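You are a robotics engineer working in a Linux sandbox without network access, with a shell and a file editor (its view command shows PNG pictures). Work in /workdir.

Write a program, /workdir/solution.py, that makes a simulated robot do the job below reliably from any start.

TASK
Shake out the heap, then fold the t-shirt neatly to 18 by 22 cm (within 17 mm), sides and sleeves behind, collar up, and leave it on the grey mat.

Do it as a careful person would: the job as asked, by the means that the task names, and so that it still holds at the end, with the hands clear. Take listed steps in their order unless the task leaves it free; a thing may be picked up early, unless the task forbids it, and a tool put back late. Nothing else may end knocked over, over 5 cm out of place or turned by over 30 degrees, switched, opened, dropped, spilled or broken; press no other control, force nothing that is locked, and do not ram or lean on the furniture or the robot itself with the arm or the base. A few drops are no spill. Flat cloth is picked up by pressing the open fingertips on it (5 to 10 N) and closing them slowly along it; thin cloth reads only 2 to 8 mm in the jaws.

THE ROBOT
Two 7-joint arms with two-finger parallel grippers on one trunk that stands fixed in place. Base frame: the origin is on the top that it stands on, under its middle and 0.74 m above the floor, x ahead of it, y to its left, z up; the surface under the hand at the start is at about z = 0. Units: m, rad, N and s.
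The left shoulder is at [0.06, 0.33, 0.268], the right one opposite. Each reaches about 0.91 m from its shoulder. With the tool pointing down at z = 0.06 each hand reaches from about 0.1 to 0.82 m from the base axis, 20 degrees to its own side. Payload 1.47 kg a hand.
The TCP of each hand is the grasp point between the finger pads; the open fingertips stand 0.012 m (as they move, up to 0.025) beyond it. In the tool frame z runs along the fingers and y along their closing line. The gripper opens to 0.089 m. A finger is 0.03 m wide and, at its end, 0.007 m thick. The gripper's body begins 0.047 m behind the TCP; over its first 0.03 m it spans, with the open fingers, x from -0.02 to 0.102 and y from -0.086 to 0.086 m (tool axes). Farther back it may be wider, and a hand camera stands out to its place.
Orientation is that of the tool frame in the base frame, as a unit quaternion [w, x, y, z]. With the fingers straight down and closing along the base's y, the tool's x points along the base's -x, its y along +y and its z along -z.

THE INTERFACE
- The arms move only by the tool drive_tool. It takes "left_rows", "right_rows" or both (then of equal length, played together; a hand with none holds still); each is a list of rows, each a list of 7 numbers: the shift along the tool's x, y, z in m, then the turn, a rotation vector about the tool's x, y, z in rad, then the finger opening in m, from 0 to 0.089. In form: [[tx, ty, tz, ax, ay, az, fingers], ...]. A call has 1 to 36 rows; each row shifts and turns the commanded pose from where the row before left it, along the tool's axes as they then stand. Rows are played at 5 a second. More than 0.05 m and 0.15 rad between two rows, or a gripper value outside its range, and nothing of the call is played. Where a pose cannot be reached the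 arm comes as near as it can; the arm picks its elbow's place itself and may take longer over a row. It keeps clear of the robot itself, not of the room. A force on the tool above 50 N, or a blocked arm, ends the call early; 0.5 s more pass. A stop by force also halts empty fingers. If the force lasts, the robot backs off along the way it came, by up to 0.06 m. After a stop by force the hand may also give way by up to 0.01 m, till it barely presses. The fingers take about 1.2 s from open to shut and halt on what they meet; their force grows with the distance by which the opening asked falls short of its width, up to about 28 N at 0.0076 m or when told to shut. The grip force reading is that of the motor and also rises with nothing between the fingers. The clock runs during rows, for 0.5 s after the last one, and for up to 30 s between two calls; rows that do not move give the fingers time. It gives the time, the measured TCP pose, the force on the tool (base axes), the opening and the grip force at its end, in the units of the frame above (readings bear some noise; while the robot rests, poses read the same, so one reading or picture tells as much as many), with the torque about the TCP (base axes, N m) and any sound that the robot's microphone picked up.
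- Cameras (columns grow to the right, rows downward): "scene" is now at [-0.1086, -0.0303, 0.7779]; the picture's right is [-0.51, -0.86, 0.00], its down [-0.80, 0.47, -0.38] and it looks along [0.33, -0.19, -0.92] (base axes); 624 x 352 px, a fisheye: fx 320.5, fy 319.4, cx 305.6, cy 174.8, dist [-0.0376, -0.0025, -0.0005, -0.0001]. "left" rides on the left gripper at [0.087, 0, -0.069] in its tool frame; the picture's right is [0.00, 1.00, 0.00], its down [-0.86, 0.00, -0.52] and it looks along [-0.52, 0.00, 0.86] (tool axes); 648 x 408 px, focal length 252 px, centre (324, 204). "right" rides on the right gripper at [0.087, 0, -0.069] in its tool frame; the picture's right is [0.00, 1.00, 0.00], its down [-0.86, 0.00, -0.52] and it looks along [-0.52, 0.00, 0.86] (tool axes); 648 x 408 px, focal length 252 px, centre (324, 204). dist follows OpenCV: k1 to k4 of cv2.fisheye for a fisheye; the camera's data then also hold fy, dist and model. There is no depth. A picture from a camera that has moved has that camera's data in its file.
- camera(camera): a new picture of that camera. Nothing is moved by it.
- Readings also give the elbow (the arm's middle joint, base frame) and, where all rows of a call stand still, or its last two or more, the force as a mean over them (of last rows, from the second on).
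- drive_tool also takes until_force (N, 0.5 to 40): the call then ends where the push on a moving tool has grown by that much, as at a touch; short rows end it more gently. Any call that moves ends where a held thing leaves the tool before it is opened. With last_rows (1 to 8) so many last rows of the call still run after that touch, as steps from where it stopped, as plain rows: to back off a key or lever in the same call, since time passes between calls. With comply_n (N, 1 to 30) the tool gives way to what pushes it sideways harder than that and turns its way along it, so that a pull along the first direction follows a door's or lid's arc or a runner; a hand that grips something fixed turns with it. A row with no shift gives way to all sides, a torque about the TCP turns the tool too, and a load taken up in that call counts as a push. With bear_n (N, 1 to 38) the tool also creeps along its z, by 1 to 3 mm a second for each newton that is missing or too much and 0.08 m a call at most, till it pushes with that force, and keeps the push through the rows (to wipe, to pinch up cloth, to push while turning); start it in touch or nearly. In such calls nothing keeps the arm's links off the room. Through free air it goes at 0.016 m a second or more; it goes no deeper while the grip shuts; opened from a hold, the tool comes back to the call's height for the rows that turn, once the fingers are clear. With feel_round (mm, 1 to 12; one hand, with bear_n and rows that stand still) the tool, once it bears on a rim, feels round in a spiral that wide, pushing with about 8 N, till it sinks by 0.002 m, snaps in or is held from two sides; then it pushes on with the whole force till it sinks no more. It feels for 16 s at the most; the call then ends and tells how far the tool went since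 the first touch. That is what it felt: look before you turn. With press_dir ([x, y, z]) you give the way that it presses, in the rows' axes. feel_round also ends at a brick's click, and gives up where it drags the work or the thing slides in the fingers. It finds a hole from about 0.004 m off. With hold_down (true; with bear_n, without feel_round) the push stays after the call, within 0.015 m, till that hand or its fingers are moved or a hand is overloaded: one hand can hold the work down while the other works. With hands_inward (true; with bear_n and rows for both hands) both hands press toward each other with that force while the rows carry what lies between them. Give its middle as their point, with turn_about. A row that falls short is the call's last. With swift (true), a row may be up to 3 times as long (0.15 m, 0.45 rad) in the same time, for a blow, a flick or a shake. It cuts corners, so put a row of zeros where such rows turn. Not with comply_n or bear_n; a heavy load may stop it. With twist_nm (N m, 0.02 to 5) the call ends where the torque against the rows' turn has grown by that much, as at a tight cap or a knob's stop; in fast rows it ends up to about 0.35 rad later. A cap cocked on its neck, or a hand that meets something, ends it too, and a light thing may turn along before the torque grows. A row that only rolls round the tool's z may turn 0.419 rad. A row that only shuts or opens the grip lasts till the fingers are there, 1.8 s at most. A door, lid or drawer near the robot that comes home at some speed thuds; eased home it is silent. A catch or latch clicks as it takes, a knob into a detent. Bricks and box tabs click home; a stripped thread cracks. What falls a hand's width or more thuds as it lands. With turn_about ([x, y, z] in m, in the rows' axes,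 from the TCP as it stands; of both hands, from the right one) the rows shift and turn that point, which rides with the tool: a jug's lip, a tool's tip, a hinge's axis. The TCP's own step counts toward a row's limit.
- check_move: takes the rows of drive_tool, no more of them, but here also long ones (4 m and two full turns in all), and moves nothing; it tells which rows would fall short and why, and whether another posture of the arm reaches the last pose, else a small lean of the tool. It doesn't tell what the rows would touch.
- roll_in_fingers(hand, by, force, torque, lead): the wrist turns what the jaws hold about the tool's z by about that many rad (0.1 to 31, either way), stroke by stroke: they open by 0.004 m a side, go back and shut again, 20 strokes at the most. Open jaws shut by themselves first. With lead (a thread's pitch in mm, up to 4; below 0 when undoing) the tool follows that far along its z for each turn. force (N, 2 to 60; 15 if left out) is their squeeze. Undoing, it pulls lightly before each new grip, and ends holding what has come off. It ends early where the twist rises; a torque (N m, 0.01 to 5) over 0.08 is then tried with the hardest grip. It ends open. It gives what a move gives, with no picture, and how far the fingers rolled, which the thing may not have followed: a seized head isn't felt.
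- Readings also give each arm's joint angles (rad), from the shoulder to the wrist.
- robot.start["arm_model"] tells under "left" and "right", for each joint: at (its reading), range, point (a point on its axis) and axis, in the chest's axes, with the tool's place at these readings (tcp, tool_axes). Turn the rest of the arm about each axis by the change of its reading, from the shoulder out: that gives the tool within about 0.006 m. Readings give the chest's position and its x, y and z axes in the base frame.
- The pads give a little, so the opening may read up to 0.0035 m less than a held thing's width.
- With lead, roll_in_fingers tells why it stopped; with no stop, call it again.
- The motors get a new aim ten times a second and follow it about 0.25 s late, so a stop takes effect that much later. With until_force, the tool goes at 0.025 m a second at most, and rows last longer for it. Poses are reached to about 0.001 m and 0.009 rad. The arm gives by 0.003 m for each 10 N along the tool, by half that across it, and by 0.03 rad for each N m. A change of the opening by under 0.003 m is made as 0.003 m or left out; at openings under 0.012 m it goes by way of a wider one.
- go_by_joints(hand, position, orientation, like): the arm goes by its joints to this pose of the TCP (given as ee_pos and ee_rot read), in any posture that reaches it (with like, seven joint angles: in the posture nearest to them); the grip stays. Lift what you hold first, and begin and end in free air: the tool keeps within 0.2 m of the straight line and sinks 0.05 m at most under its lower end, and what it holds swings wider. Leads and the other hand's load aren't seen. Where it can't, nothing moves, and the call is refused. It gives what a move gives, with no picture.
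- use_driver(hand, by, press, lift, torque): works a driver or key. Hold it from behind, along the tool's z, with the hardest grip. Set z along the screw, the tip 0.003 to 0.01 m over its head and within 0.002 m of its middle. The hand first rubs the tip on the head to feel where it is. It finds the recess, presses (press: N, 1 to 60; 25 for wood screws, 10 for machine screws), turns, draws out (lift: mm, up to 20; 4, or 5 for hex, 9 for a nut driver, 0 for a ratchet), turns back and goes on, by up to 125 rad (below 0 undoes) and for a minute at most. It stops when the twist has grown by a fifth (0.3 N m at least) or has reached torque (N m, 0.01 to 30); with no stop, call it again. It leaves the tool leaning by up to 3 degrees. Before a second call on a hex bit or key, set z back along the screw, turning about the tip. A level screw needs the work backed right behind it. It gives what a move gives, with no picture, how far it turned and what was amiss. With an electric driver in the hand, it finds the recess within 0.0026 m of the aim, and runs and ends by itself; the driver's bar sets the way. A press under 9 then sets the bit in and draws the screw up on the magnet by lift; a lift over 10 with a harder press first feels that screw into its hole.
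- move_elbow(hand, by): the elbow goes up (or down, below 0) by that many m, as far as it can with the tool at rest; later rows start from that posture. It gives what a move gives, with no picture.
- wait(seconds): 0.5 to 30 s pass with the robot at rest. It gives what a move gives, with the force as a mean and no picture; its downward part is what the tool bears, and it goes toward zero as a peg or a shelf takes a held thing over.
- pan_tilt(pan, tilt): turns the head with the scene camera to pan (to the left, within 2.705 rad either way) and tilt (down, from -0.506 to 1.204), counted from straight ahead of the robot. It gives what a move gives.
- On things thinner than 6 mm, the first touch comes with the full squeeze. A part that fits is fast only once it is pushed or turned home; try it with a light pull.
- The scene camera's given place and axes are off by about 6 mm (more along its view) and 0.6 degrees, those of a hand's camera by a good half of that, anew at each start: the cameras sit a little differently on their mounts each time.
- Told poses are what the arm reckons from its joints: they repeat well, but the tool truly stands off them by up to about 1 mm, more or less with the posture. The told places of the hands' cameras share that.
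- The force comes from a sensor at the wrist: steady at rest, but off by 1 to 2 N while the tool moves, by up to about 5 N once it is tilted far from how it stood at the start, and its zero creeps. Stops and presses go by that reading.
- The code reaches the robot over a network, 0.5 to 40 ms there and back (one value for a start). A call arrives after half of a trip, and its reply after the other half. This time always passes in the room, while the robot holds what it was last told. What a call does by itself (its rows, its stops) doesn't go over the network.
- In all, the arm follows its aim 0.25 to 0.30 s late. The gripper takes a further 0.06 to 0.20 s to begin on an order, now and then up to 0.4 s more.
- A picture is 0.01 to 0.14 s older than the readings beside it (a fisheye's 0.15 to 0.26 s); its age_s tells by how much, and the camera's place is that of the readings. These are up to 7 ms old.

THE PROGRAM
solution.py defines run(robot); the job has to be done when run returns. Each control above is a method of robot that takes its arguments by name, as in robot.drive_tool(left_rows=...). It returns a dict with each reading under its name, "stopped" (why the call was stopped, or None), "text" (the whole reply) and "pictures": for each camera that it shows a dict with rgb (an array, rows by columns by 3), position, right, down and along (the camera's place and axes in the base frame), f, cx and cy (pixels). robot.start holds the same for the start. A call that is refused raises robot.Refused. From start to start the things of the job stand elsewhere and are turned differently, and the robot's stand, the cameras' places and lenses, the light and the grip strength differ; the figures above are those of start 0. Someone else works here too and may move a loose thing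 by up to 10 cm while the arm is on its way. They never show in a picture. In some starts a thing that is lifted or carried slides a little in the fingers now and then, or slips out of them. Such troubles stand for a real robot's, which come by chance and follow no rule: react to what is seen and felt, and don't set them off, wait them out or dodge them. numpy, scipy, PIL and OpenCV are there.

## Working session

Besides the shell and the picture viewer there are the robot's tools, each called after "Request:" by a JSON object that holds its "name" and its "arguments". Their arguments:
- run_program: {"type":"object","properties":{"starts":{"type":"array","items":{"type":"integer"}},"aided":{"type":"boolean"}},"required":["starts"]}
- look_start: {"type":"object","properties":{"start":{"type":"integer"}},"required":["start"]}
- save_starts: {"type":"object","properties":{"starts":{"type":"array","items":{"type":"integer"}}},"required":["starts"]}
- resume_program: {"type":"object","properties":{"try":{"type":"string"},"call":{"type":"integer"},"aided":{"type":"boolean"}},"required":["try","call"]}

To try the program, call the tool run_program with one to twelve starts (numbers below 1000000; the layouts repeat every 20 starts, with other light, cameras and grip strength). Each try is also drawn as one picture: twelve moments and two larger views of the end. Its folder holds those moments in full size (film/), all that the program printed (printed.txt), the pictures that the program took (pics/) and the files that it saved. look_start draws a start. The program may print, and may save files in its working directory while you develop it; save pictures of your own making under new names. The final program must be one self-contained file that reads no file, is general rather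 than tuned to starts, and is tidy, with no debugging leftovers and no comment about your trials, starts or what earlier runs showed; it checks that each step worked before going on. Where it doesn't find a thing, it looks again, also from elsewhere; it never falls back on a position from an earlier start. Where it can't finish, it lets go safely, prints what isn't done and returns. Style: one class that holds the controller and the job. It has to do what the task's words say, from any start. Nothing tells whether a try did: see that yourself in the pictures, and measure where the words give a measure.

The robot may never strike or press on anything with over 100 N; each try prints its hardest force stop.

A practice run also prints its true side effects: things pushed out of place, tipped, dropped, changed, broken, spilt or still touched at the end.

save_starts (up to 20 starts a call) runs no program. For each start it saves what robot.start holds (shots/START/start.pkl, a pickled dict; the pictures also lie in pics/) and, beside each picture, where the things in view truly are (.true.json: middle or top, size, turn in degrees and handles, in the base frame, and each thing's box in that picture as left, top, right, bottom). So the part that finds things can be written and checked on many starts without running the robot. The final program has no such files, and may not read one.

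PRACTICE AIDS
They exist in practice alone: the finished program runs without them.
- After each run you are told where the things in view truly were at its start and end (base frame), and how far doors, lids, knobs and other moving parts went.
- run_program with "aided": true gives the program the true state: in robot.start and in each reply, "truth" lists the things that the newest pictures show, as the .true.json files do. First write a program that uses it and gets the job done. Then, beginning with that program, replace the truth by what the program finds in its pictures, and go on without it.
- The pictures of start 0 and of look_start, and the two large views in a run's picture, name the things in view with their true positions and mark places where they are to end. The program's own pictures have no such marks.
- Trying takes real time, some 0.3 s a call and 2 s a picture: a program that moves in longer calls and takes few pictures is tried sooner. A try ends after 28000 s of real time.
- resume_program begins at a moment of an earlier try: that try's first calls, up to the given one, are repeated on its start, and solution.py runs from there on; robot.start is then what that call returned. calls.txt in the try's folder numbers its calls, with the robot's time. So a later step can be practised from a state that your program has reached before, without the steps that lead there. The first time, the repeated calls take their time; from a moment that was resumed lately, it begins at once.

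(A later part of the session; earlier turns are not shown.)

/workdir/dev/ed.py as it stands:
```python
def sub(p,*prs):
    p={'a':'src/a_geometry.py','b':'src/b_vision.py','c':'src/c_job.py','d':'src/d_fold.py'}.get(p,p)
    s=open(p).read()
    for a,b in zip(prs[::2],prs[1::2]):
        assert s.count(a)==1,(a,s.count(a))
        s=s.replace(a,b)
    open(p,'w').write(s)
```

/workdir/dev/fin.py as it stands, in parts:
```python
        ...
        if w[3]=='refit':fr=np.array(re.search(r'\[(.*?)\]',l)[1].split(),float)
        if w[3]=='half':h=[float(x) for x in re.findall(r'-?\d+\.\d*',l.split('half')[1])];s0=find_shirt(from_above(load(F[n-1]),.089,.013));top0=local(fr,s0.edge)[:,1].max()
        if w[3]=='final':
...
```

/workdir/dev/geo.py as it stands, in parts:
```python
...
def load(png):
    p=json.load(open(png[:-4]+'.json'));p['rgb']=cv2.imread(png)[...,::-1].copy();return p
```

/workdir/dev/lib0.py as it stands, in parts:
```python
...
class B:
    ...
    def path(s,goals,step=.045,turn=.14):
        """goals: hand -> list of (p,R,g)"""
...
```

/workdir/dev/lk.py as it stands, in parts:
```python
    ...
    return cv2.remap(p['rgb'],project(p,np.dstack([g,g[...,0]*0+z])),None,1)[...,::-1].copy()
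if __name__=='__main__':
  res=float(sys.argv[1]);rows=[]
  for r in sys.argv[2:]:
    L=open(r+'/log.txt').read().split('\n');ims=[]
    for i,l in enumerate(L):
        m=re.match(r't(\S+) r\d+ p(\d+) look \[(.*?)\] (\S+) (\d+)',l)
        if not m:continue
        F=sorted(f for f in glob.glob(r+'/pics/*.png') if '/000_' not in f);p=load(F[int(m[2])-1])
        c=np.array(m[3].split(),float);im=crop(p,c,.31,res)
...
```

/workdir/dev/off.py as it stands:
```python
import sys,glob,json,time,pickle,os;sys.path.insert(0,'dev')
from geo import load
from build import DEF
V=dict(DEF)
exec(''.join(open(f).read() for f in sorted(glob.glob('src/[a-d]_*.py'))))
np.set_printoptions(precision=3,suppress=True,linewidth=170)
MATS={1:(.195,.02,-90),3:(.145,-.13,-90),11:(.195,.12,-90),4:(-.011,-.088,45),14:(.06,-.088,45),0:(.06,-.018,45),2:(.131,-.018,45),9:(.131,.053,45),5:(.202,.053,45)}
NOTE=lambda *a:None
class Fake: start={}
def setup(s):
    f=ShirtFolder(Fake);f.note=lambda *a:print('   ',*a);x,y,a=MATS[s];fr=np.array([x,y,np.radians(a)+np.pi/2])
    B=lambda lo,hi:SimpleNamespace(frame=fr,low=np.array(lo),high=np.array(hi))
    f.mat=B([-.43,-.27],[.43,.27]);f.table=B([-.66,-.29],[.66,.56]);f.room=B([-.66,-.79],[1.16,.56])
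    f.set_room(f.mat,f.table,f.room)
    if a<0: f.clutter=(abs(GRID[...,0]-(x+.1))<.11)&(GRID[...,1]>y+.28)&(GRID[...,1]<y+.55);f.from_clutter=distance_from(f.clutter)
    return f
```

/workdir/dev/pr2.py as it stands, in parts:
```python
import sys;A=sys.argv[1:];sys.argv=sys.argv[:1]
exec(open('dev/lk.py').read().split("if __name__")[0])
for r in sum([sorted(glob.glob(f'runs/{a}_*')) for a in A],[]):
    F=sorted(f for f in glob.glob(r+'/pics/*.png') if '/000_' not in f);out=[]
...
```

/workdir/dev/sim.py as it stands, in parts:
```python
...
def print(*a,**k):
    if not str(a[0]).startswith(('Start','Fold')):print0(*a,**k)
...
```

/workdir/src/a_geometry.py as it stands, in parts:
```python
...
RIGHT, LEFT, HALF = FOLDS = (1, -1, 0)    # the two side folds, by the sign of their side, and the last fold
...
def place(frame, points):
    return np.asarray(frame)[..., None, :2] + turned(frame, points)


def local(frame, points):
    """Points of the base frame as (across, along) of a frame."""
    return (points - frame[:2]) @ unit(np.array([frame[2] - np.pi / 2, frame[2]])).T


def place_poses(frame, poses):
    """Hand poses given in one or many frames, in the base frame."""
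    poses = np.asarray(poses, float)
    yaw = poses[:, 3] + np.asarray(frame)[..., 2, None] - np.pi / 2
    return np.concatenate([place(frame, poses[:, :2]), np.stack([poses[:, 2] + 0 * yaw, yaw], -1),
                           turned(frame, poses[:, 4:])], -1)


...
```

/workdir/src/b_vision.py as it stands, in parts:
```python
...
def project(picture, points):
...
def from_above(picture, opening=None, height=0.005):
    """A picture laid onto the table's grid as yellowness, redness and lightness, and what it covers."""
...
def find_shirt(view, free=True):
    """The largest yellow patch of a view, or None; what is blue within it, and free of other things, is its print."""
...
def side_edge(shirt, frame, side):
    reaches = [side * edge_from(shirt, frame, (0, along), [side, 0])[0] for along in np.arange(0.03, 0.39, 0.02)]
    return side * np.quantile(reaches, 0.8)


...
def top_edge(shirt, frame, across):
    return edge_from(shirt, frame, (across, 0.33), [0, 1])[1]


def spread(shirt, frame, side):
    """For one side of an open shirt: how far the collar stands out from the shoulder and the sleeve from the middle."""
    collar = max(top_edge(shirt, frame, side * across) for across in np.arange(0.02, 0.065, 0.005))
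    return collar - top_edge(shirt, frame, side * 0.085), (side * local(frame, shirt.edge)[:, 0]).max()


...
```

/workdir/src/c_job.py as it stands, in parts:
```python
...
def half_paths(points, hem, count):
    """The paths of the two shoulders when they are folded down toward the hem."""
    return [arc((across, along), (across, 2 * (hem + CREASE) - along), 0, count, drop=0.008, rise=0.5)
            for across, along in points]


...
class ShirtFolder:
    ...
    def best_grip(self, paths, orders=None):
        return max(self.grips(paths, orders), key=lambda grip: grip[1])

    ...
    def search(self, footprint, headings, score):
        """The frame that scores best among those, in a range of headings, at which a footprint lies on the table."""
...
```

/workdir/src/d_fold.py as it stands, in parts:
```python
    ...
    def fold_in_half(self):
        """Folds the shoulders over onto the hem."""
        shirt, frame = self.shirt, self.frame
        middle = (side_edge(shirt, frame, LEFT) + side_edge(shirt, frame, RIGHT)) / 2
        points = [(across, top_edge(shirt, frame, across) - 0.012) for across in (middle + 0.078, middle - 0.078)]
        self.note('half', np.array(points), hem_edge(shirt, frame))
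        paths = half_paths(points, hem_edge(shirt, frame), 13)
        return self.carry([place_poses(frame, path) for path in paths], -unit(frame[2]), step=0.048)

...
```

```bash
cd /workdir; python3 dev/seq.py 033; grep -c leant runs/033_*/trace.txt; N=6 python3 dev/el2.py 033; python3 dev/fin.py 033
```

```text
126 : [23 y83] ti27 [57 y54] en11 [100U y40] ti29 [133 y57] en14 [177 y27] sh-17 [226 w58 c18,-3 s213,213] sh-18 [269 w43 c26,7 s238,204] sh-17 [305 w45 c23,9 s234,205] di15 [343 w81 y20] sh-18 [378 w36 c20,19 s248,242 SIDE-1 r56 SIDE1 r46 HALF FINAL(451: 0.1768 0.1989 0.9290 904 0.0620) [451U y79] ti24 [484U y61] en15 [533U y67] en20 [575 w89 y34] sh-17 [611 w49 c10,20 s249,236 SIDE-1 r41 SIDE1 r31 HALF !(stopped in row 4 (left hand): the held thing ) r40 HALF FINAL(722: 0.1846 0.2189 0.9205 875 0.0460)
127 : [21 y84] ti30 [51 y52] en4 [89 H] di11 [123 w89 y32] sh0 [161 w41 c17,14 s213,246] sh-13 [202 w25 c15,13 s245,250 SIDE-1 r42 SIDE1 r38 HALF FINAL(283: 0.1838 0.2209 0.9346 954 0.0633)
128 : [20 y84] ti31 [49 y43] en2 [91 H] di2 [125 y37] sh9 !(stopped in row 12 (left hand): the held thing) [156 y90] ti-140 !(stopped in row 4 (left hand): the held thing ) [181 y90] ti-141 [211 y47] en11 [250 y55] en2 [299 y30] sh-14 [334 w38 c13,24 s233,222 SIDE1 r32 SIDE-1 r29 HALF FINAL(405: 0.1916 0.2286 0.9049 905 0.0502)
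129 : [20 y84] ti-140 [47U y44] en-7 [86U H] di-8 [123 y32] sh52 [185 w26 c19,21 s247,250 SIDE1 r37 DRAG r34 SIDE-1 r29 DRAG r32 HALF missr !(stopped in row 4 (left hand): the held thing ) r38 HALF FINAL(337: 0.1843 0.2024 0.9298 865 0.0901) [337U y75] ti55 [367 y59] ti13 [396 y62] en-45 [435U y35] ti-139 [467 y62] en-7 [510 y31] sh52 [567 w47 c7,17 s256,197] sh51 [632 w43 c12,22 s254,203] sh51 [699 w40 c10,26 s249,204] di-8 [735 y13] sh50 [799 w31 c17,22 s245,242 SIDE1 r59 DRAG r55 SIDE-1 r33 HALF !(stopped in row 4 (right hand): the held thing) r47 DRAG
130 : [20 y84] ti58 [49 y63] en-7 [87U w80 y28] ti59 [124 y63] en-6 [159 y34] sh52 [217 w35 c21,16 s242,251 SIDE1 r48 DRAG r38 SIDE-1 r28 DRAG r34 HALF missr FINAL(336: 0.1858 0.2247 0.8739 877 0.1060) [336U y76] ti-140 [368U y57] ti-141 [403 y54] en-7 [449 y36] sh53 [511 w38 c24,19 s243,248 SIDE1 r39 DRAG r31 SIDE-1 r24 DRAG r31 DRAG r36 HALF FINAL(653: 0.1867 0.2237 0.9085 922 0.0623)
134 : [21 y86] ti-148 [46U y53] en-13 [80U H] di-12 [116 w83 y23] sh54 [176 w37 c19,25 s220,245] di-13 [215 y27] sh46 [279 w81 y28] sh47 [336 w62 c15,5 s212,224] sh47 [397 w29 c20,17 s243,199] di-14 [431 y47] en-12 [466 y51] en-13 [497 y54] ti-152 [526 y36] en-13 [563 w86 y21] sh46 [624U w25] ti-147 [653U y42] di-15 [707U y60] en-13 [745U y51] ti-153 [779U y61] en-12 [819 y47] en-13 [858 y39] sh54
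136 : [21 y85] ti-139 [47U y33] ti-143 [77U y59] en-14 [110 w86 y30] sh44 [168 w27 c18,22 s241,249 SIDE1 r34 DRAG r28 SIDE-1 r25 HALF FINAL(256: 0.1819 0.2218 0.9241 744 0.0837)
137 : [21 y85] ti-143 [53 y58] en-15 [94U H] di-15 [128 y31] sh-10 [181 w24 c15,20 s247,234 SIDE1 r31 DRAG r45 SIDE-1 r50 HALF FINAL(299: 0.1824 0.2194 0.9219 900 0.1254)
138 : [20 y86] ti50 [47U y52] en-9 [87U y23] ti55 [120U y66] en-9 [153 y39] sh46 [214 w29 c20,16 s244,255 SIDE1 r28 DRAG r24 SIDE-1 r41 HALF FINAL(301: 0.1776 0.2128 0.8890 887 0.0556) [301U y72] ti49 [334U y64] ti-145 [364 y57] en-9 [403 H] di-9 [436 w88 y24] sh49 missr [505 y60] en-9 [541 w84 y28] sh50 [601 w49 c20,16 s239,247 SIDE1 r38 DRAG r36 SIDE-1 r26 DRAG r33 HALF missr FINAL(731: 0.1854 0.2150 0.9339 914 0.0344)
142 : [21 y85] ti-142 [48U y34] ti-141 [79U y55] di-14 [120 y55] en-15 [152 w85 y25] sh44 !(stopped in row 4 (right hand): the held thing) [205 y95] ti-146 [232 y32] ti-144 [258 y60] en-14 [293 y32] sh38 [356U w49] di-23 [399 w80 y23] sh45 [459 w23 c19,18 s196,216] sh44 [526 w22 c19,18 s237,247 SIDE1 r18 DRAG r17 SIDE-1 r30 HALF FINAL(622: 0.1813 0.2368 0.9200 915 0.1056)
143 : [23 y84] ti27 [62U y59] en6 [100U y45] ti66 [135 y52] en6 [173 y37] sh-8 [219 w40 c16,15 s217,252] sh-19 [272 w61 c20,15 s212,253] sh-18 [319 w42 c19,15 s213,254 SIDE-1 r51 DRAG r30 SIDE1 r35 HALF FINAL(435: 0.1900 0.2320 0.8503 812 0.0711) [435U y68] ti-126 [468U y71] en7 [510U w86 y61] en4 [551 w85 y19] sh-8 [596 w47 c20,17 s214,243] sh-18 [648 w52 c23,12 s232,251 SIDE-1 r33 DRAG r48 SIDE1 r32 HALF !(stopped in row 4 (left hand): the held thing ) r42 HALF FINAL(775: 0.1862 0.2208 0.8799 712 0.0533) [775U y76] ti24 [800U y64] ti26 [824 y66] en12 [869 y38] sh-8
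145 : [20 y83] ti-138 [51U y59] en-14 [91U w85 H] di-15 [130 w88 y27] sh37 [196 w26 c18,23 s218,244] sh42 [257 w29 c18,20 s222,242 SIDE1 r36 DRAG r27 SIDE-1 r36 HALF FINAL(356: 0.1748 0.2335 0.9071 891 0.1143)
runs/033_start126/trace.txt:0
runs/033_start127/trace.txt:0
runs/033_start128/trace.txt:0
runs/033_start129/trace.txt:0
runs/033_start130/trace.txt:0
runs/033_start134/trace.txt:0
runs/033_start136/trace.txt:0
runs/033_start137/trace.txt:0
runs/033_start138/trace.txt:0
runs/033_start142/trace.txt:0
runs/033_start143/trace.txt:0
runs/033_start145/trace.txt:0
d 0.127 dir  179 l 033_start142 t344.0 go_by_joints out -0.136 aside 0.010 [0.169 0.226 0.288] [ 0.82 -0.65 -0.04  2.43 -0.01  1.91 -0.14] 
d 0.139 dir  179 l 033_start145 t183.1 go_by_joints out -0.125 aside 0.010 [0.178 0.218 0.287] [ 0.82 -0.61 -0.05  2.4  -0.01  1.9  -0.12] 
d 0.139 dir  178 l 033_start142 t342.6 drive_tool out -0.121 aside 0.110 [0.17  0.226 0.288] [ 1.35 -0.74 -0.44  2.43 -0.13  1.94  0.16] 
d 0.146 dir  158 l 033_start142 t345.0 drive_tool out -0.107 aside 0.052 [0.216 0.264 0.224] [ 0.73 -0.58 -0.28  2.55 -0.09  1.7  -0.39] 
d 0.146 dir  149 l 033_start126 t722.9 drive_tool out -0.102 aside 0.031 [0.253 0.003 0.48 ] [ 1.27 -0.54 -0.14  1.93 -0.11  1.38  0.09] 
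d 0.147 dir  179 l 033_start145 t181.0 drive_tool out -0.115 aside 0.094 [0.178 0.217 0.288] [ 1.31 -0.68 -0.41  2.4  -0.11  1.91  0.13] 
033_start126 pinch [0.356 0.384] top0 0.430 hem 0.011 lo [ 9.  6. 15. 11. 11.] min 1 hi [195. 200. 198.] x -92 86 0.1768 0.1989 0.9290
033_start126 pinch [0.401 0.41 ] top0 0.433 hem 0.015 lo [  1.  -1.   0. -16.  -7.] min -15 hi [203. 206. 204.] x -95 91 0.1846 0.2189 0.9205
033_start127 pinch [0.405 0.392] top0 0.428 hem 0.001 lo [-32. -41. -37. -29. -16.] min -41 hi [176. 183. 183.] x -102 87 0.1838 0.2209 0.9346
033_start128 pinch [0.395 0.405] top0 0.429 hem 0.003 lo [-24. -43. -33. -42. -30.] min -42 hi [183. 187. 185.] x -100 91 0.1916 0.2286 0.9049
033_start129 pinch [0.375 0.394] top0 0.420 hem 0.000 lo [-19. -19.  -6.  -8.  -6.] min -23 hi [176. 184. 189.] x -103 89 0.1843 0.2024 0.9298
033_start130 pinch [0.398 0.391] top0 0.432 hem 0.008 lo [-31. -32.  -7.   5.   7.] min -36 hi [186. 193. 195.] x -103 92 0.1858 0.2247 0.8739
033_start130 pinch [0.394 0.377] top0 0.425 hem 0.003 lo [-21. -34. -23. -11.  -3.] min -36 hi [187. 190. 194.] x -101 92 0.1867 0.2237 0.9085
033_start136 pinch [0.395 0.381] top0 0.432 hem 0.001 lo [-30. -32. -31. -36. -19.] min -35 hi [178. 185. 184.] x -93 92 0.1819 0.2218 0.9241
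033_start137 pinch [0.399 0.401] top0 0.429 hem 0.007 lo [-20. -27. -24. -24. -19.] min -33 hi [181. 188. 189.] x -92 93 0.1824 0.2194 0.9219
033_start138 pinch [0.404 0.368] top0 0.429 hem 0.001 lo [ -2. -35. -11.  -1.   0.] min -35 hi [178. 181. 182.] x -92 89 0.1776 0.2128 0.8890
033_start138 pinch [0.4   0.388] top0 0.426 hem 0.002 lo [-28. -29. -20. -24. -13.] min -33 hi [180. 186. 191.] x -98 94 0.1854 0.2150 0.9339
033_start142 pinch [0.403 0.403] top0 0.430 hem 0.001 lo [-15. -64. -54. -57. -42.] min -67 hi [166. 174. 176.] x -96 93 0.1813 0.2368 0.9200
033_start143 pinch [0.381 0.387] top0 0.429 hem 0.007 lo [ -4. -52. -32. -34. -17.] min -62 hi [169. 178. 182.] x -98 92 0.1900 0.2320 0.8503
033_start143 pinch [0.367 0.369] top0 0.420 hem 0.000 lo [-15. -46. -29. -20. -10.] min -51 hi [165. 175. 182.] x -104 95 0.1862 0.2208 0.8799
033_start145 pinch [0.393 0.395] top0 0.429 hem 0.002 lo [-23. -33. -32. -46. -16.] min -46 hi [180. 187. 186.] x -88 89 0.1748 0.2335 0.9071
```

View /workdir/pics/s.png

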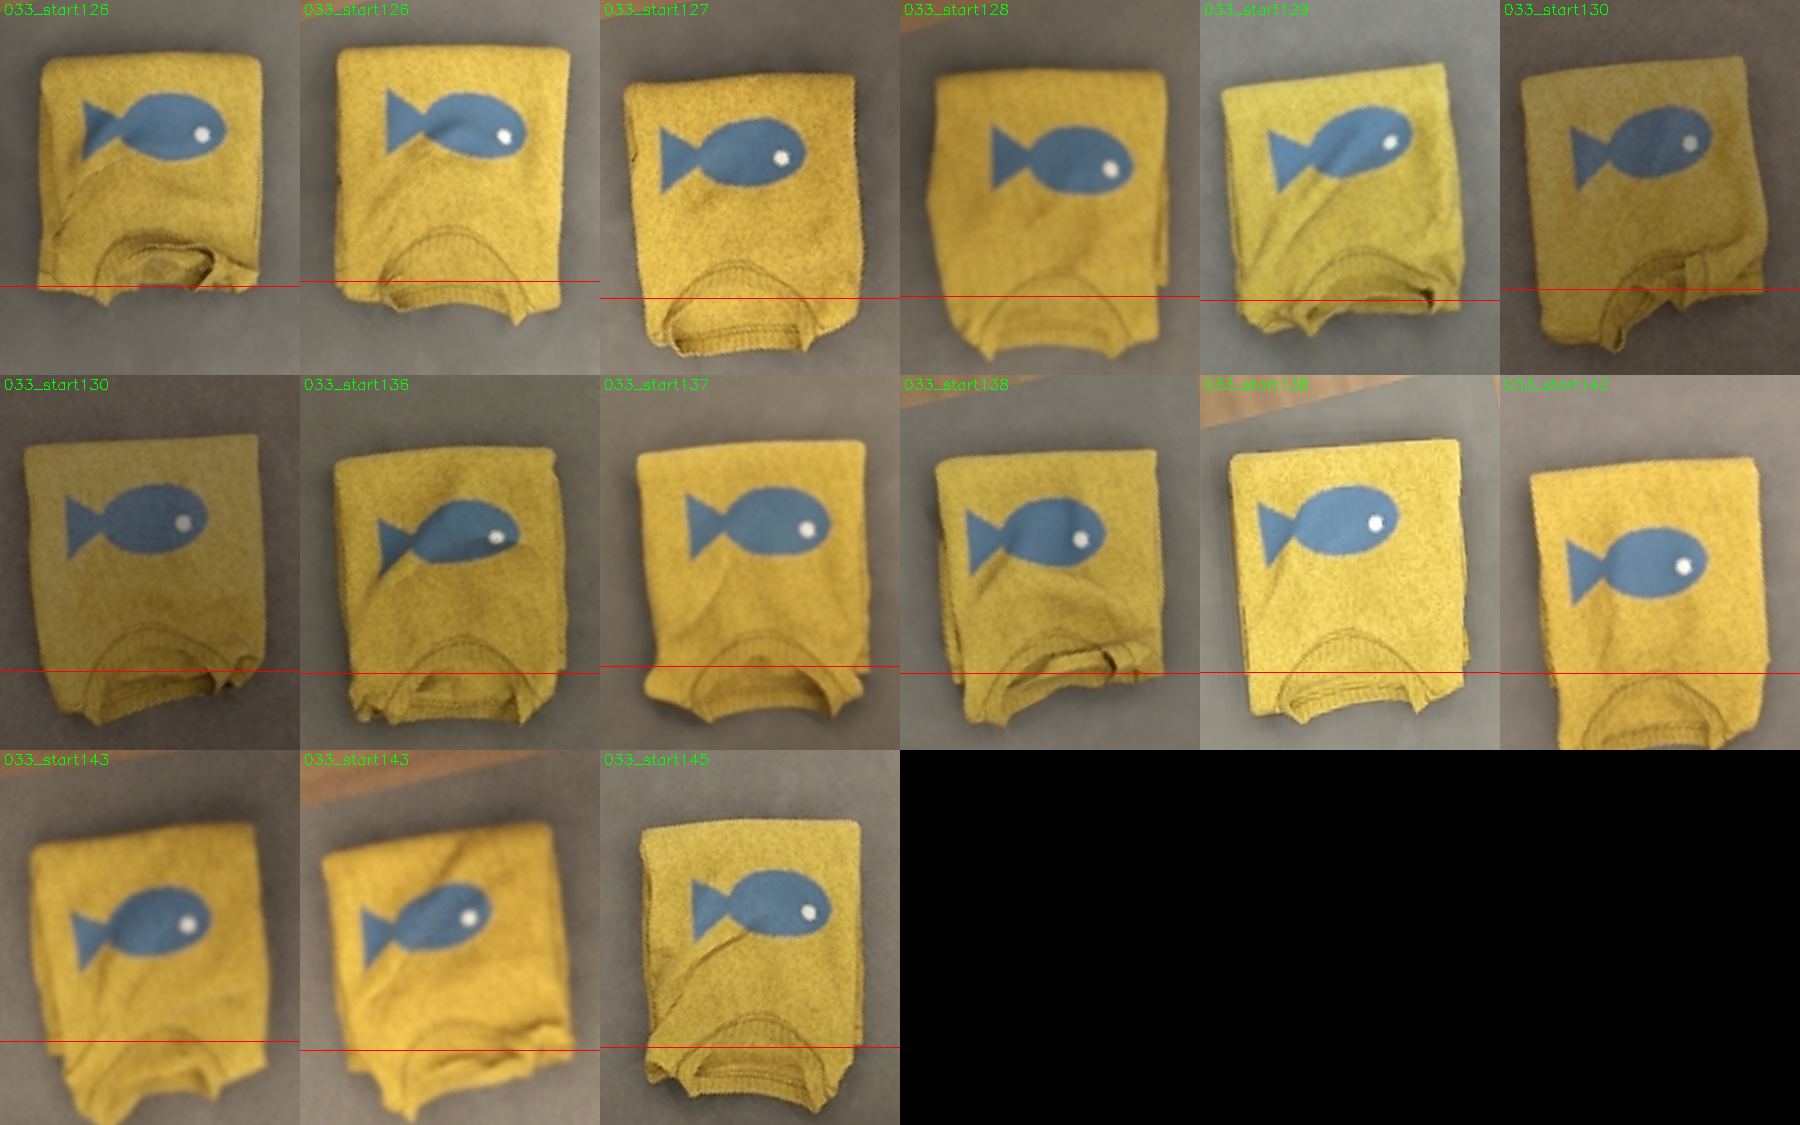

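```bash
cd /workdir; cat > dev/st.py <<'EOF'
# st.py RUN.. : open shirt, after each side fold, strip before the last fold and package; in the shirt's frame
import sys;A=sys.argv[1:];sys.argv=sys.argv[:1]
exec(open('dev/lk.py').read().split("if __name__")[0])
ims=[];RES=.0011
def cut(p,fr,z,w=.125,lo=.2,hi=.46):
    g=np.stack(np.meshgrid(np.arange(-w,w,RES),np.arange(hi,lo,-RES)),-1);q=place(fr,g)
    return cv2.remap(p['rgb'],project(p,np.dstack([q,q[...,0]*0+z])),None,1)[...,::-1].copy()
for r in sum([sorted(glob.glob(f'runs/{a}_*')) for a in A],[]):
    F=sorted(f for f in glob.glob(r+'/pics/*.png') if '/000_' not in f)
    for l in open(r+'/log.txt'):
        w=l.split()
        if len(w)<5:continue
        if w[3]=='look':n=int(w[2][1:])
        if w[3]=='refit':fr=np.array(re.search(r'\[(.*?)\]',l)[1].split(),float)
        if w[3]=='half':
            h=[float(x) for x in re.findall(r'-?\d+\.\d*',l.split('half')[1])];a=cut(load(F[n-1]),fr,.013)
            for x,y in(h[:2],h[2:4]):cv2.circle(a,(int((x+.125)/RES),int((.46-y)/RES)),3,(0,0,255),1)
        if w[3]=='final':
            b=cut(load(F[n-1]),fr,.017,lo=-.07,hi=.21);im=np.vstack([a,b]);cv2.putText(im,r[5:].replace('start','')+' %.0f %.2f'%(1e3*float(w[5]),float(w[6])),(3,14),0,.5,(0,255,0),1);ims.append(im)
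while len(ims)%8:ims.append(ims[0]*0)
cv2.imwrite('pics/s.png',np.vstack([np.hstack(ims[j:j+8]) for j in range(0,len(ims),8)]))
EOF
python3 dev/st.py 033
```

```text
(no output)
```

View /workdir/pics/s.png

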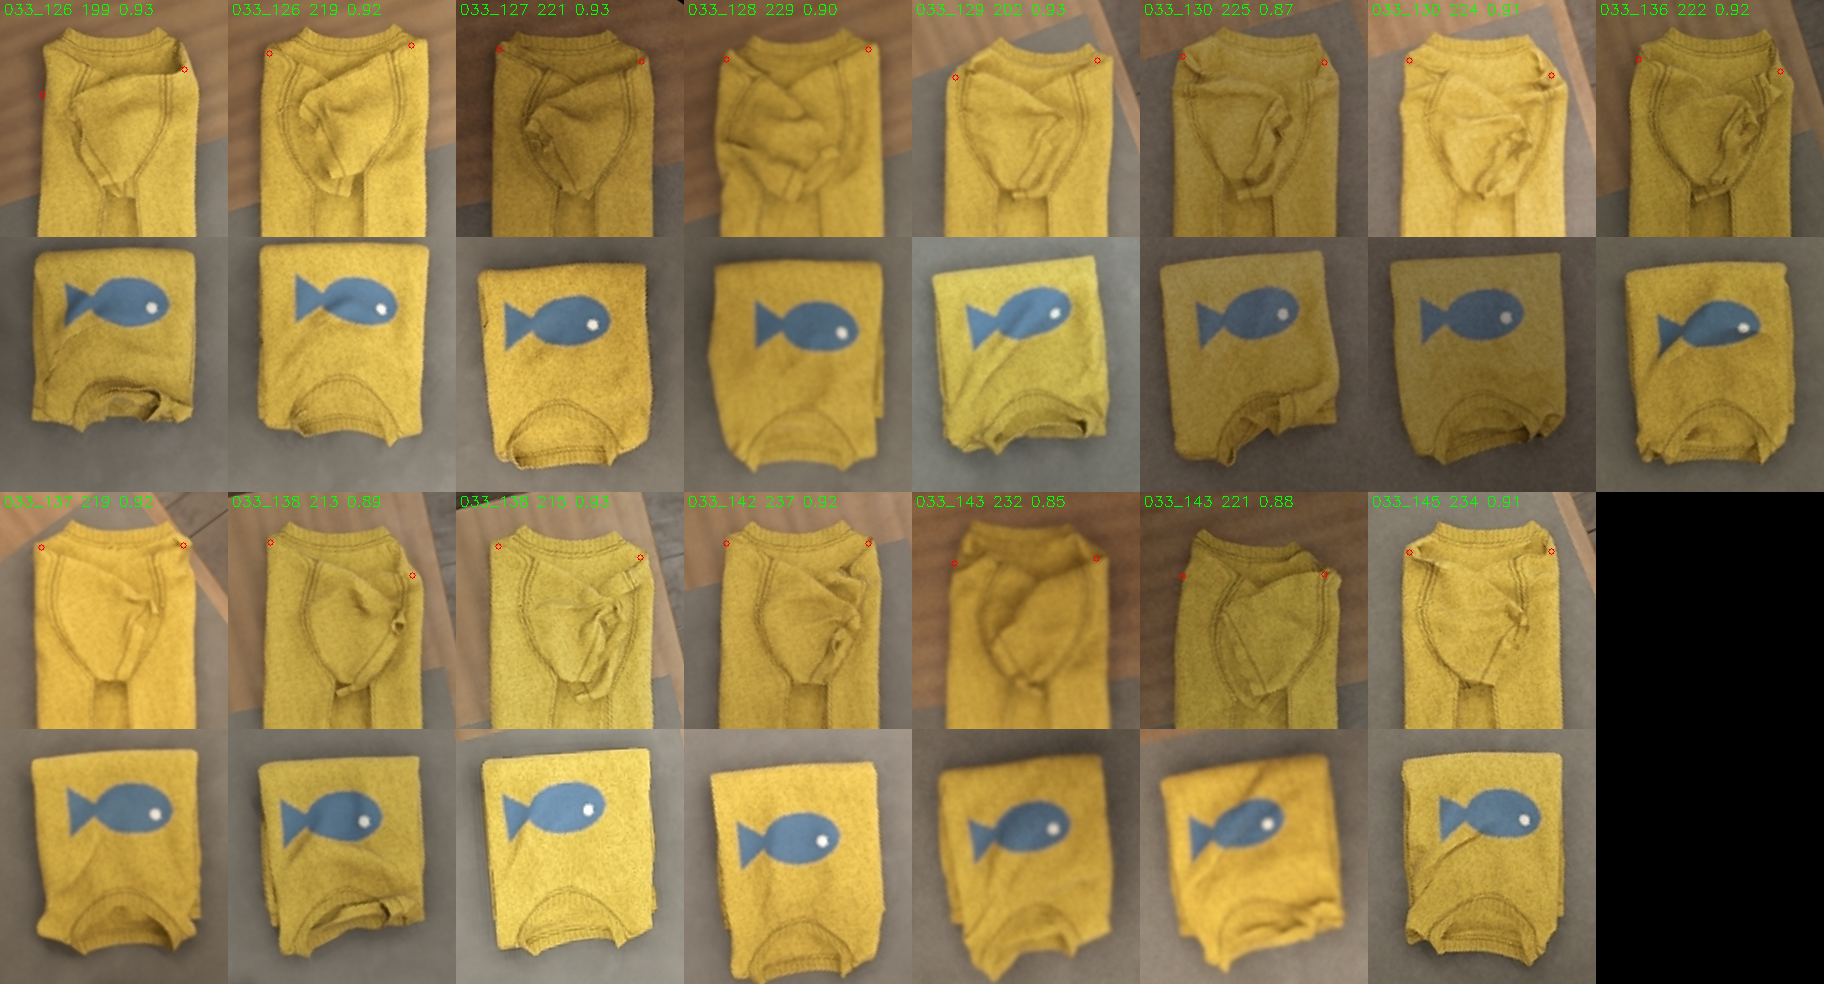

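```bash
cd /workdir; python3 dev/lk2.py 8 .0026 033_134 033_129:330-760 033_143:430-600
```

```text
(no output)
```

View /workdir/pics/s.png

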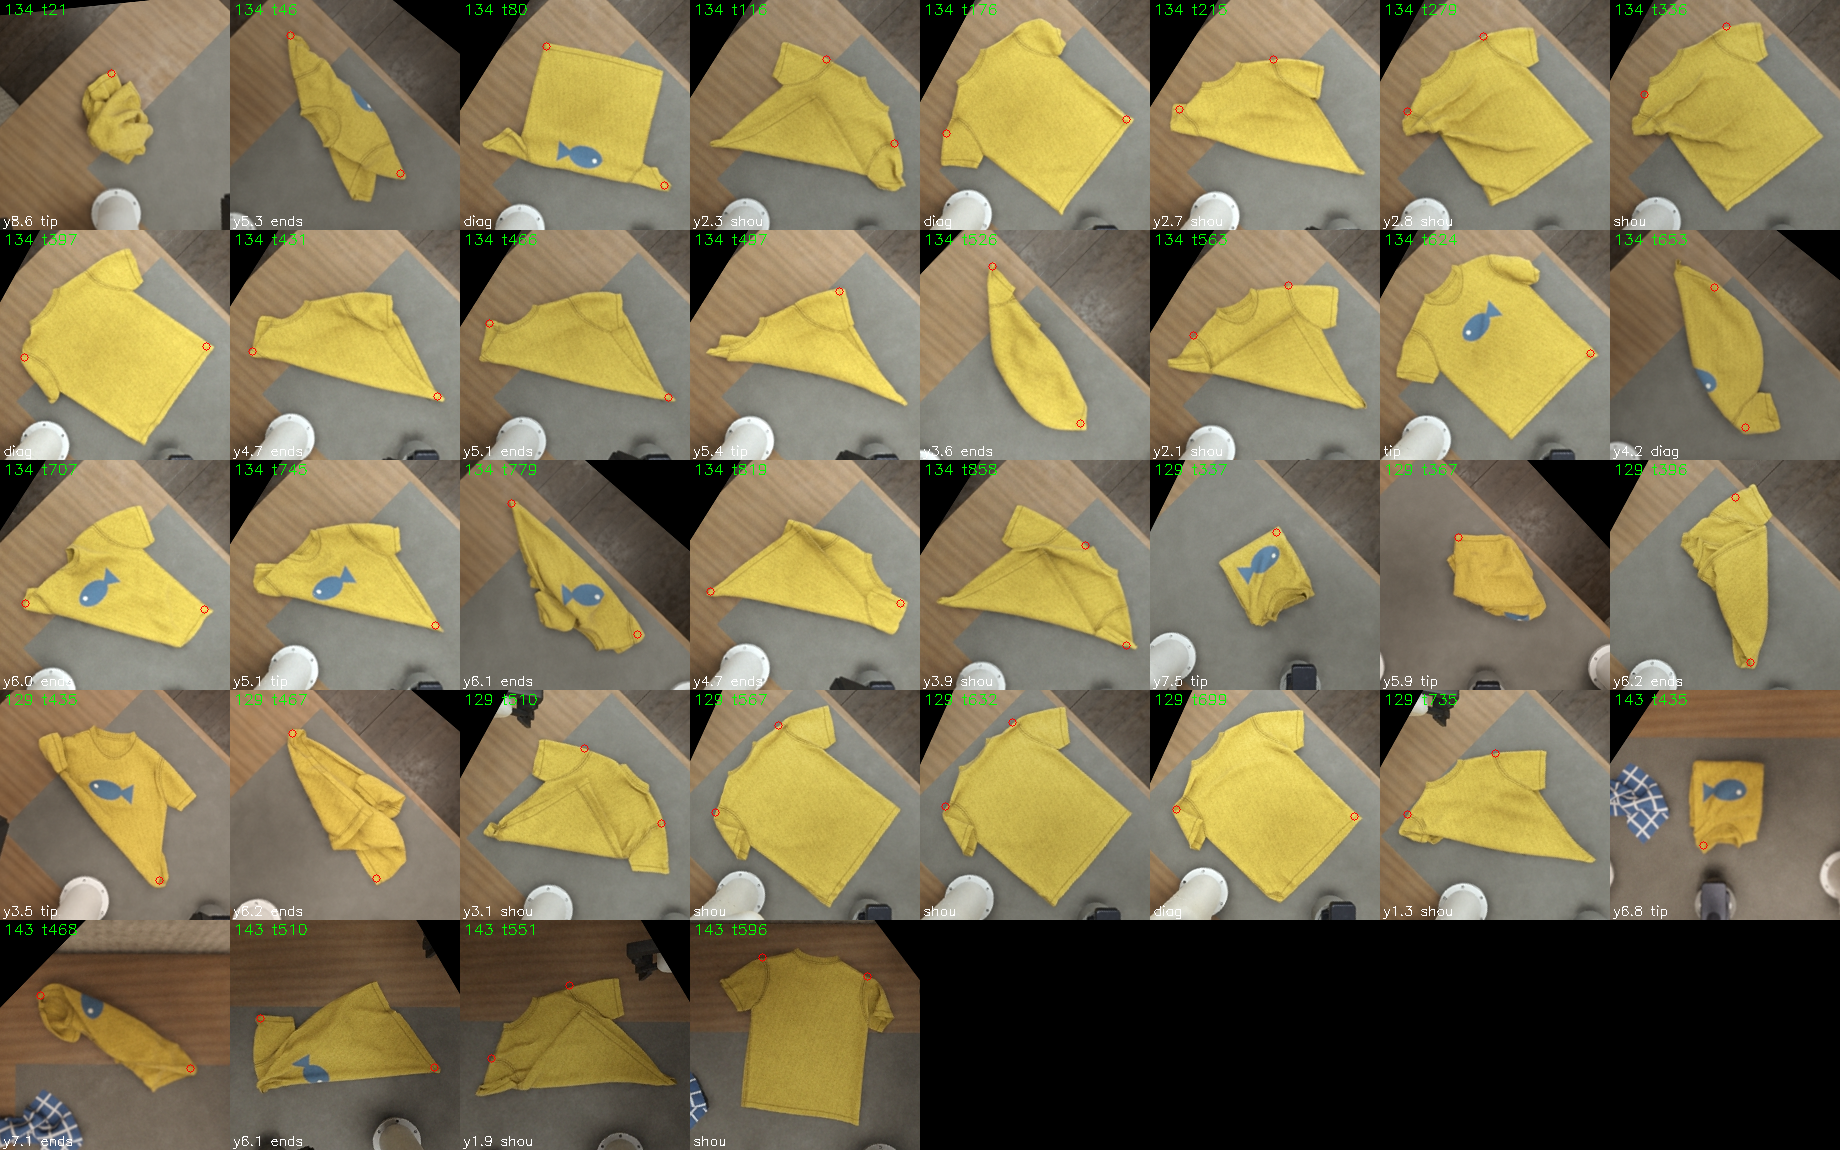

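```bash
cd /workdir; grep -h "top_x" runs/*/log.txt | head -20; for r in runs/0*_start*; do grep -o "'top_x': [0-9.]*" $r/solution.py | head -1 | sed "s|^|${r:5:3} |"; done | sort | uniq -c; python3 dev/st.py 032 029
```

```text
      1 018 'top_x': 0.078
      1 019 'top_x': 0.078
      1 020 'top_x': 0.078
      1 021 'top_x': 0.078
      1 022 'top_x': 0.078
      1 023 'top_x': 0.078
      1 024 'top_x': 0.078
      1 025 'top_x': 0.078
      1 026 'top_x': 0.078
     12 027 'top_x': 0.078
     10 028 'top_x': 0.078
     12 029 'top_x': 0.078
      1 030 'top_x': 0.078
      1 031 'top_x': 0.078
     12 032 'top_x': 0.078grep: runs/002_start1/solution.py: No such file or directory
```

View /workdir/pics/s.png

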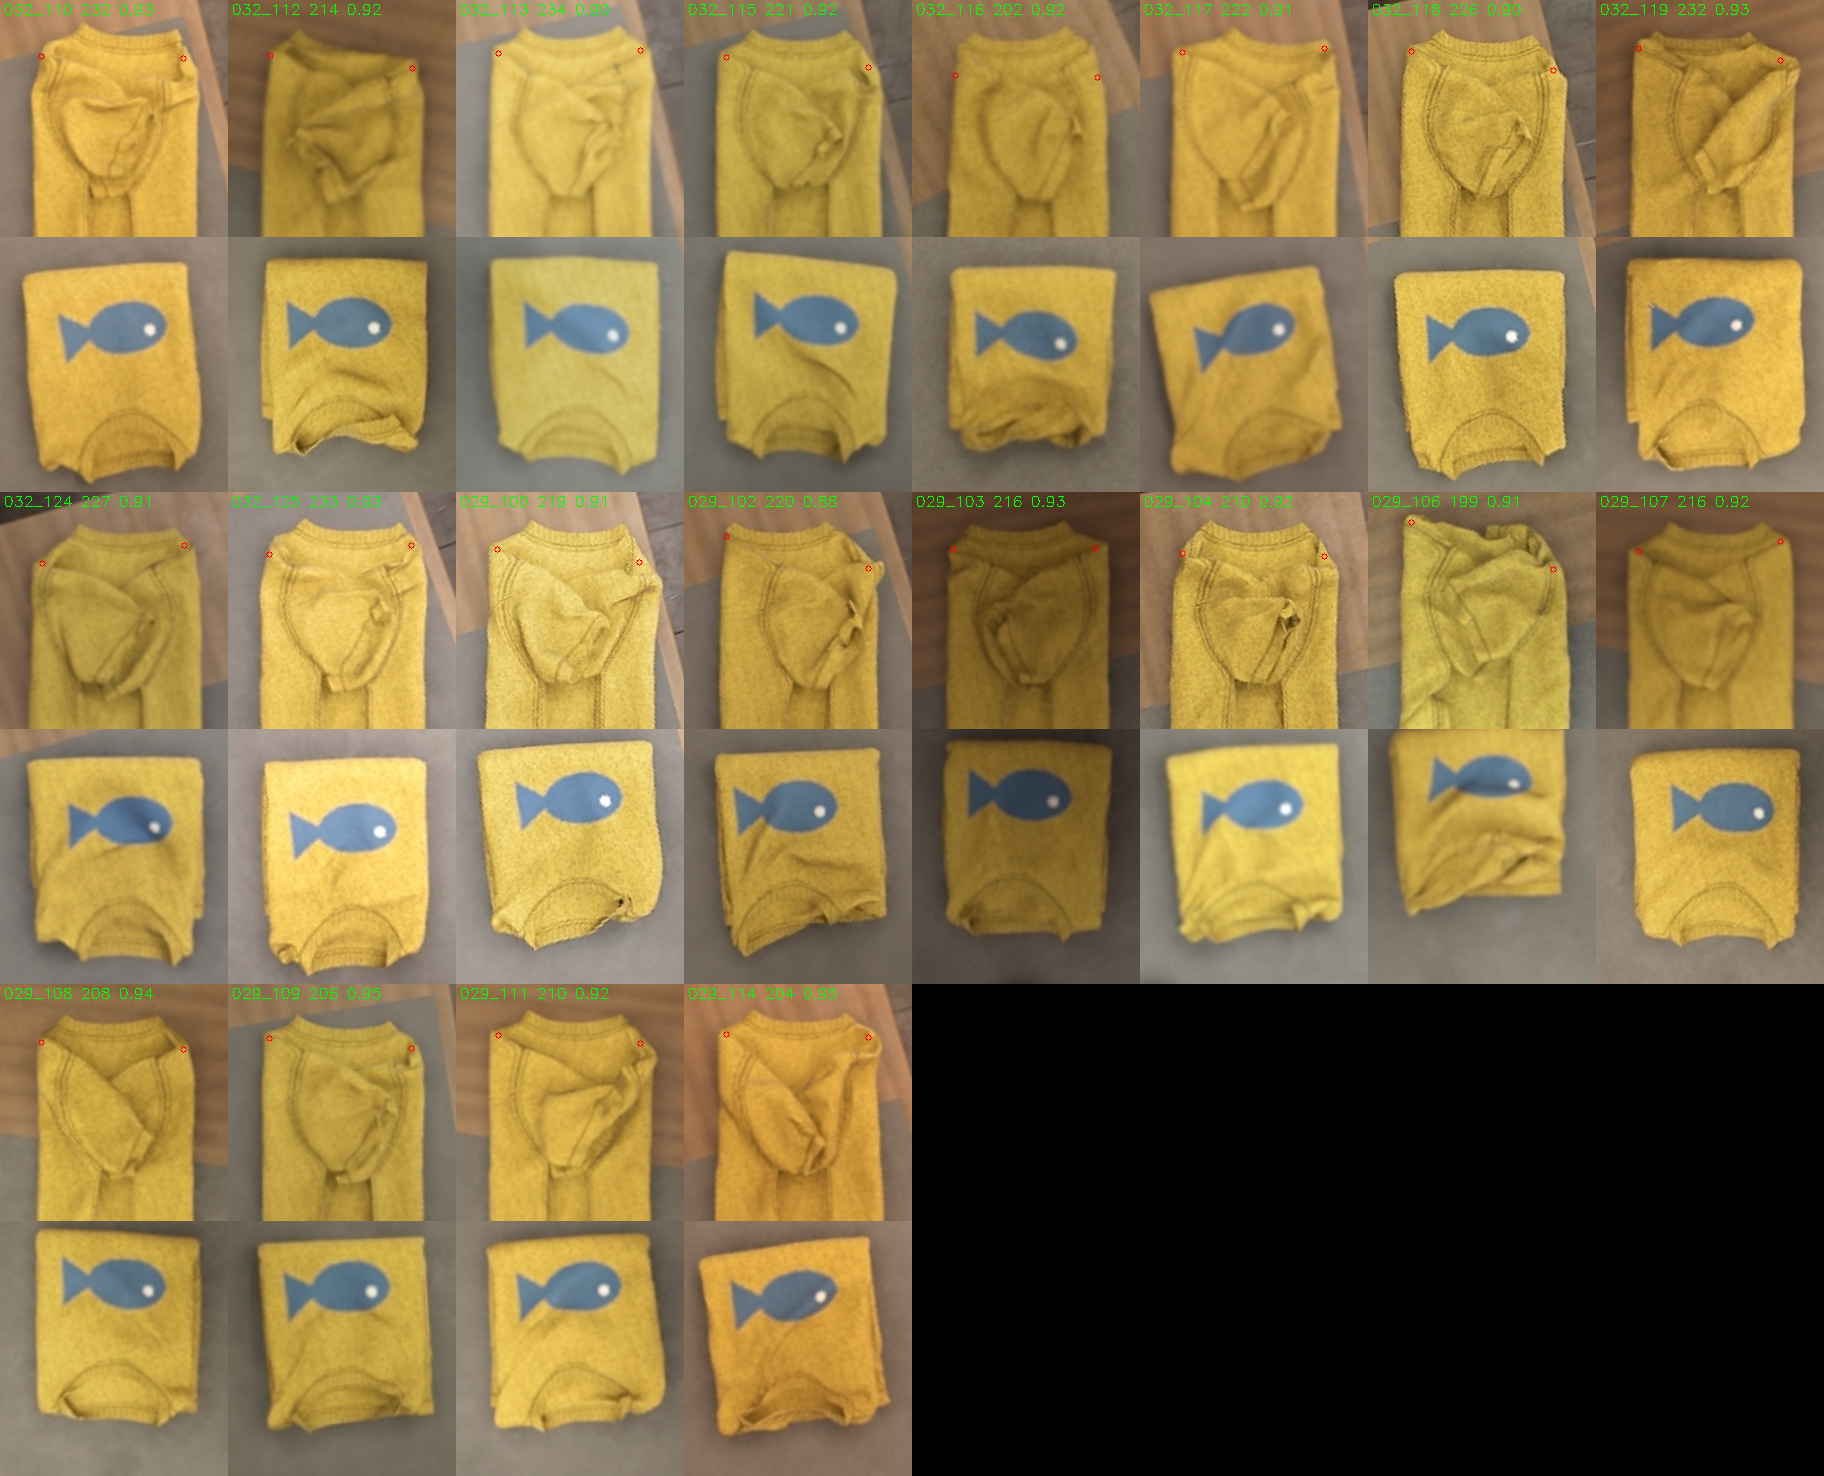

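```bash
cd /workdir; python3 - <<'EOF'
import sys;sys.path.insert(0,'dev')
from ed import sub
sub('b','''def spread(shirt, frame, side):''','''def shoulder_corner(shirt, frame, side):
    """Where to pinch a shoulder after the side folds: as far out as its edge stays near the collar's level."""
    middle = (side_edge(shirt, frame, LEFT) + side_edge(shirt, frame, RIGHT)) / 2
    level = local(frame, shirt.edge)[:, 1].max() - 0.026
    for across in middle + side * np.linspace(0.078, 0.063, 6):
        along = top_edge(shirt, frame, across)
        if along > level:
            break
    return across, along - 0.012


def spread(shirt, frame, side):''')
sub('d','''        middle = (side_edge(shirt, frame, LEFT) + side_edge(shirt, frame, RIGHT)) / 2
        points = [(across, top_edge(shirt, frame, across) - 0.012) for across in (middle + 0.078, middle - 0.078)]
''','''        points = [shoulder_corner(shirt, frame, side) for side in (RIGHT, LEFT)]
''')
s=open('dev/st.py').read()
s=s.replace("        if w[3]=='final':","""            sh=find_shirt(from_above(load(F[n-1]),.089,.013));P=[shoulder_corner(sh,fr,k) for k in(1,-1)];J=setup({6:3,7:1,8:1,12:1,19:1,10:9,13:9,15:0,16:14,17:2,18:4}.get(int(r.split('start')[1])%20,int(r.split('start')[1])%20))
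            print(r[5:],np.round(P,3).ravel(),*['%.3f'%J.best_grip([place_poses(fr,p) for p in half_paths(Q,h[4],13)])[1] for Q in(P,[h[:2],h[2:4]])])
            for x,y in P:cv2.circle(a,(int((x+.125)/RES),int((.46-y)/RES)),2,(255,0,0),-1)
        if w[3]=='final':""").replace("im=np.vstack([a,b])","im=a[:130]")
open('dev/st2.py','w').write(s)
EOF
python3 dev/st2.py 033 032 029
```

```text
033_start126 [ 0.075  0.394 -0.075  0.404] 0.010 0.034
033_start126 [ 0.078  0.405 -0.078  0.4  ] 0.009 0.009
033_start126 [ 0.077  0.41  -0.079  0.402] 0.004 0.005
033_start127 [ 0.078  0.392 -0.078  0.405] 0.035 0.035
033_start128 [ 0.077  0.405 -0.079  0.395] 0.023 0.023
033_start129 [ 0.078  0.403 -0.072  0.391] 0.004 0.006
033_start129 [ 0.079  0.394 -0.065  0.383] 0.011 0.011
033_start129 [ 0.077  0.395 -0.079  0.39 ] -0.000 -0.000
033_start130 [ 0.076  0.398 -0.078  0.398] 0.002 0.002
033_start130 [ 0.07   0.388 -0.078  0.395] 0.004 0.004
033_start136 [ 0.071  0.401 -0.079  0.394] 0.008 0.008
033_start137 [ 0.078  0.4   -0.078  0.399] -0.006 -0.005
033_start138 [ 0.063  0.392 -0.078  0.404] -0.006 -0.006
033_start138 [ 0.078  0.388 -0.078  0.4  ] -0.002 -0.002
033_start142 [ 0.078  0.402 -0.078  0.402] -0.001 -0.001
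033_start143 [ 0.075  0.391 -0.075  0.393] 0.034 0.035
033_start143 [ 0.068  0.386 -0.078  0.407] 0.023 0.022
033_start143 [ 0.063  0.378 -0.072  0.389] 0.023 0.035
033_start145 [ 0.074  0.4   -0.078  0.393] 0.014 0.014
032_start110 [ 0.076  0.401 -0.078  0.399] 0.001 0.001
032_start112 [ 0.062  0.388 -0.078  0.399] 0.027 0.027
032_start113 [ 0.078  0.405 -0.078  0.401] -0.004 -0.003
032_start115 [ 0.074  0.391 -0.078  0.397] 0.001 -0.001
032_start116 [ 0.072  0.395 -0.074  0.401] 0.014 0.020
032_start116 [ 0.079  0.393 -0.077  0.397] -0.010 -0.010
032_start117 [ 0.078  0.407 -0.078  0.401] -0.002 -0.003
032_start118 [ 0.072  0.393 -0.078  0.403] -0.005 -0.008
032_start119 [ 0.078  0.394 -0.078  0.407] 0.008 0.008
032_start124 [ 0.078  0.401 -0.068  0.389] 0.001 0.003
032_start125 [ 0.078  0.4   -0.074  0.398] 0.010 0.011
029_start100 [ 0.072  0.393 -0.078  0.397] -0.002 -0.005
029_start102 [ 0.063  0.393 -0.078  0.412] 0.002 0.003
029_start103 [ 0.078  0.398 -0.078  0.398] 0.025 0.025
029_start104 [ 0.074  0.394 -0.076  0.394] -0.007 -0.006
029_start106 [ 0.072  0.388 -0.078  0.398] 0.023 0.023
029_start106 [ 0.064  0.4   -0.077  0.426] 0.013 0.013
029_start107 [ 0.077  0.405 -0.079  0.394] 0.032 0.032
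029_start108 [ 0.074  0.391 -0.079  0.396] 0.033 0.033
029_start109 [ 0.078  0.389 -0.078  0.4  ] -0.008 -0.008
029_start111 [ 0.077  0.395 -0.079  0.403] 0.028 0.028
029_start114 [ 0.078  0.401 -0.078  0.405] 0.003 0.003
```

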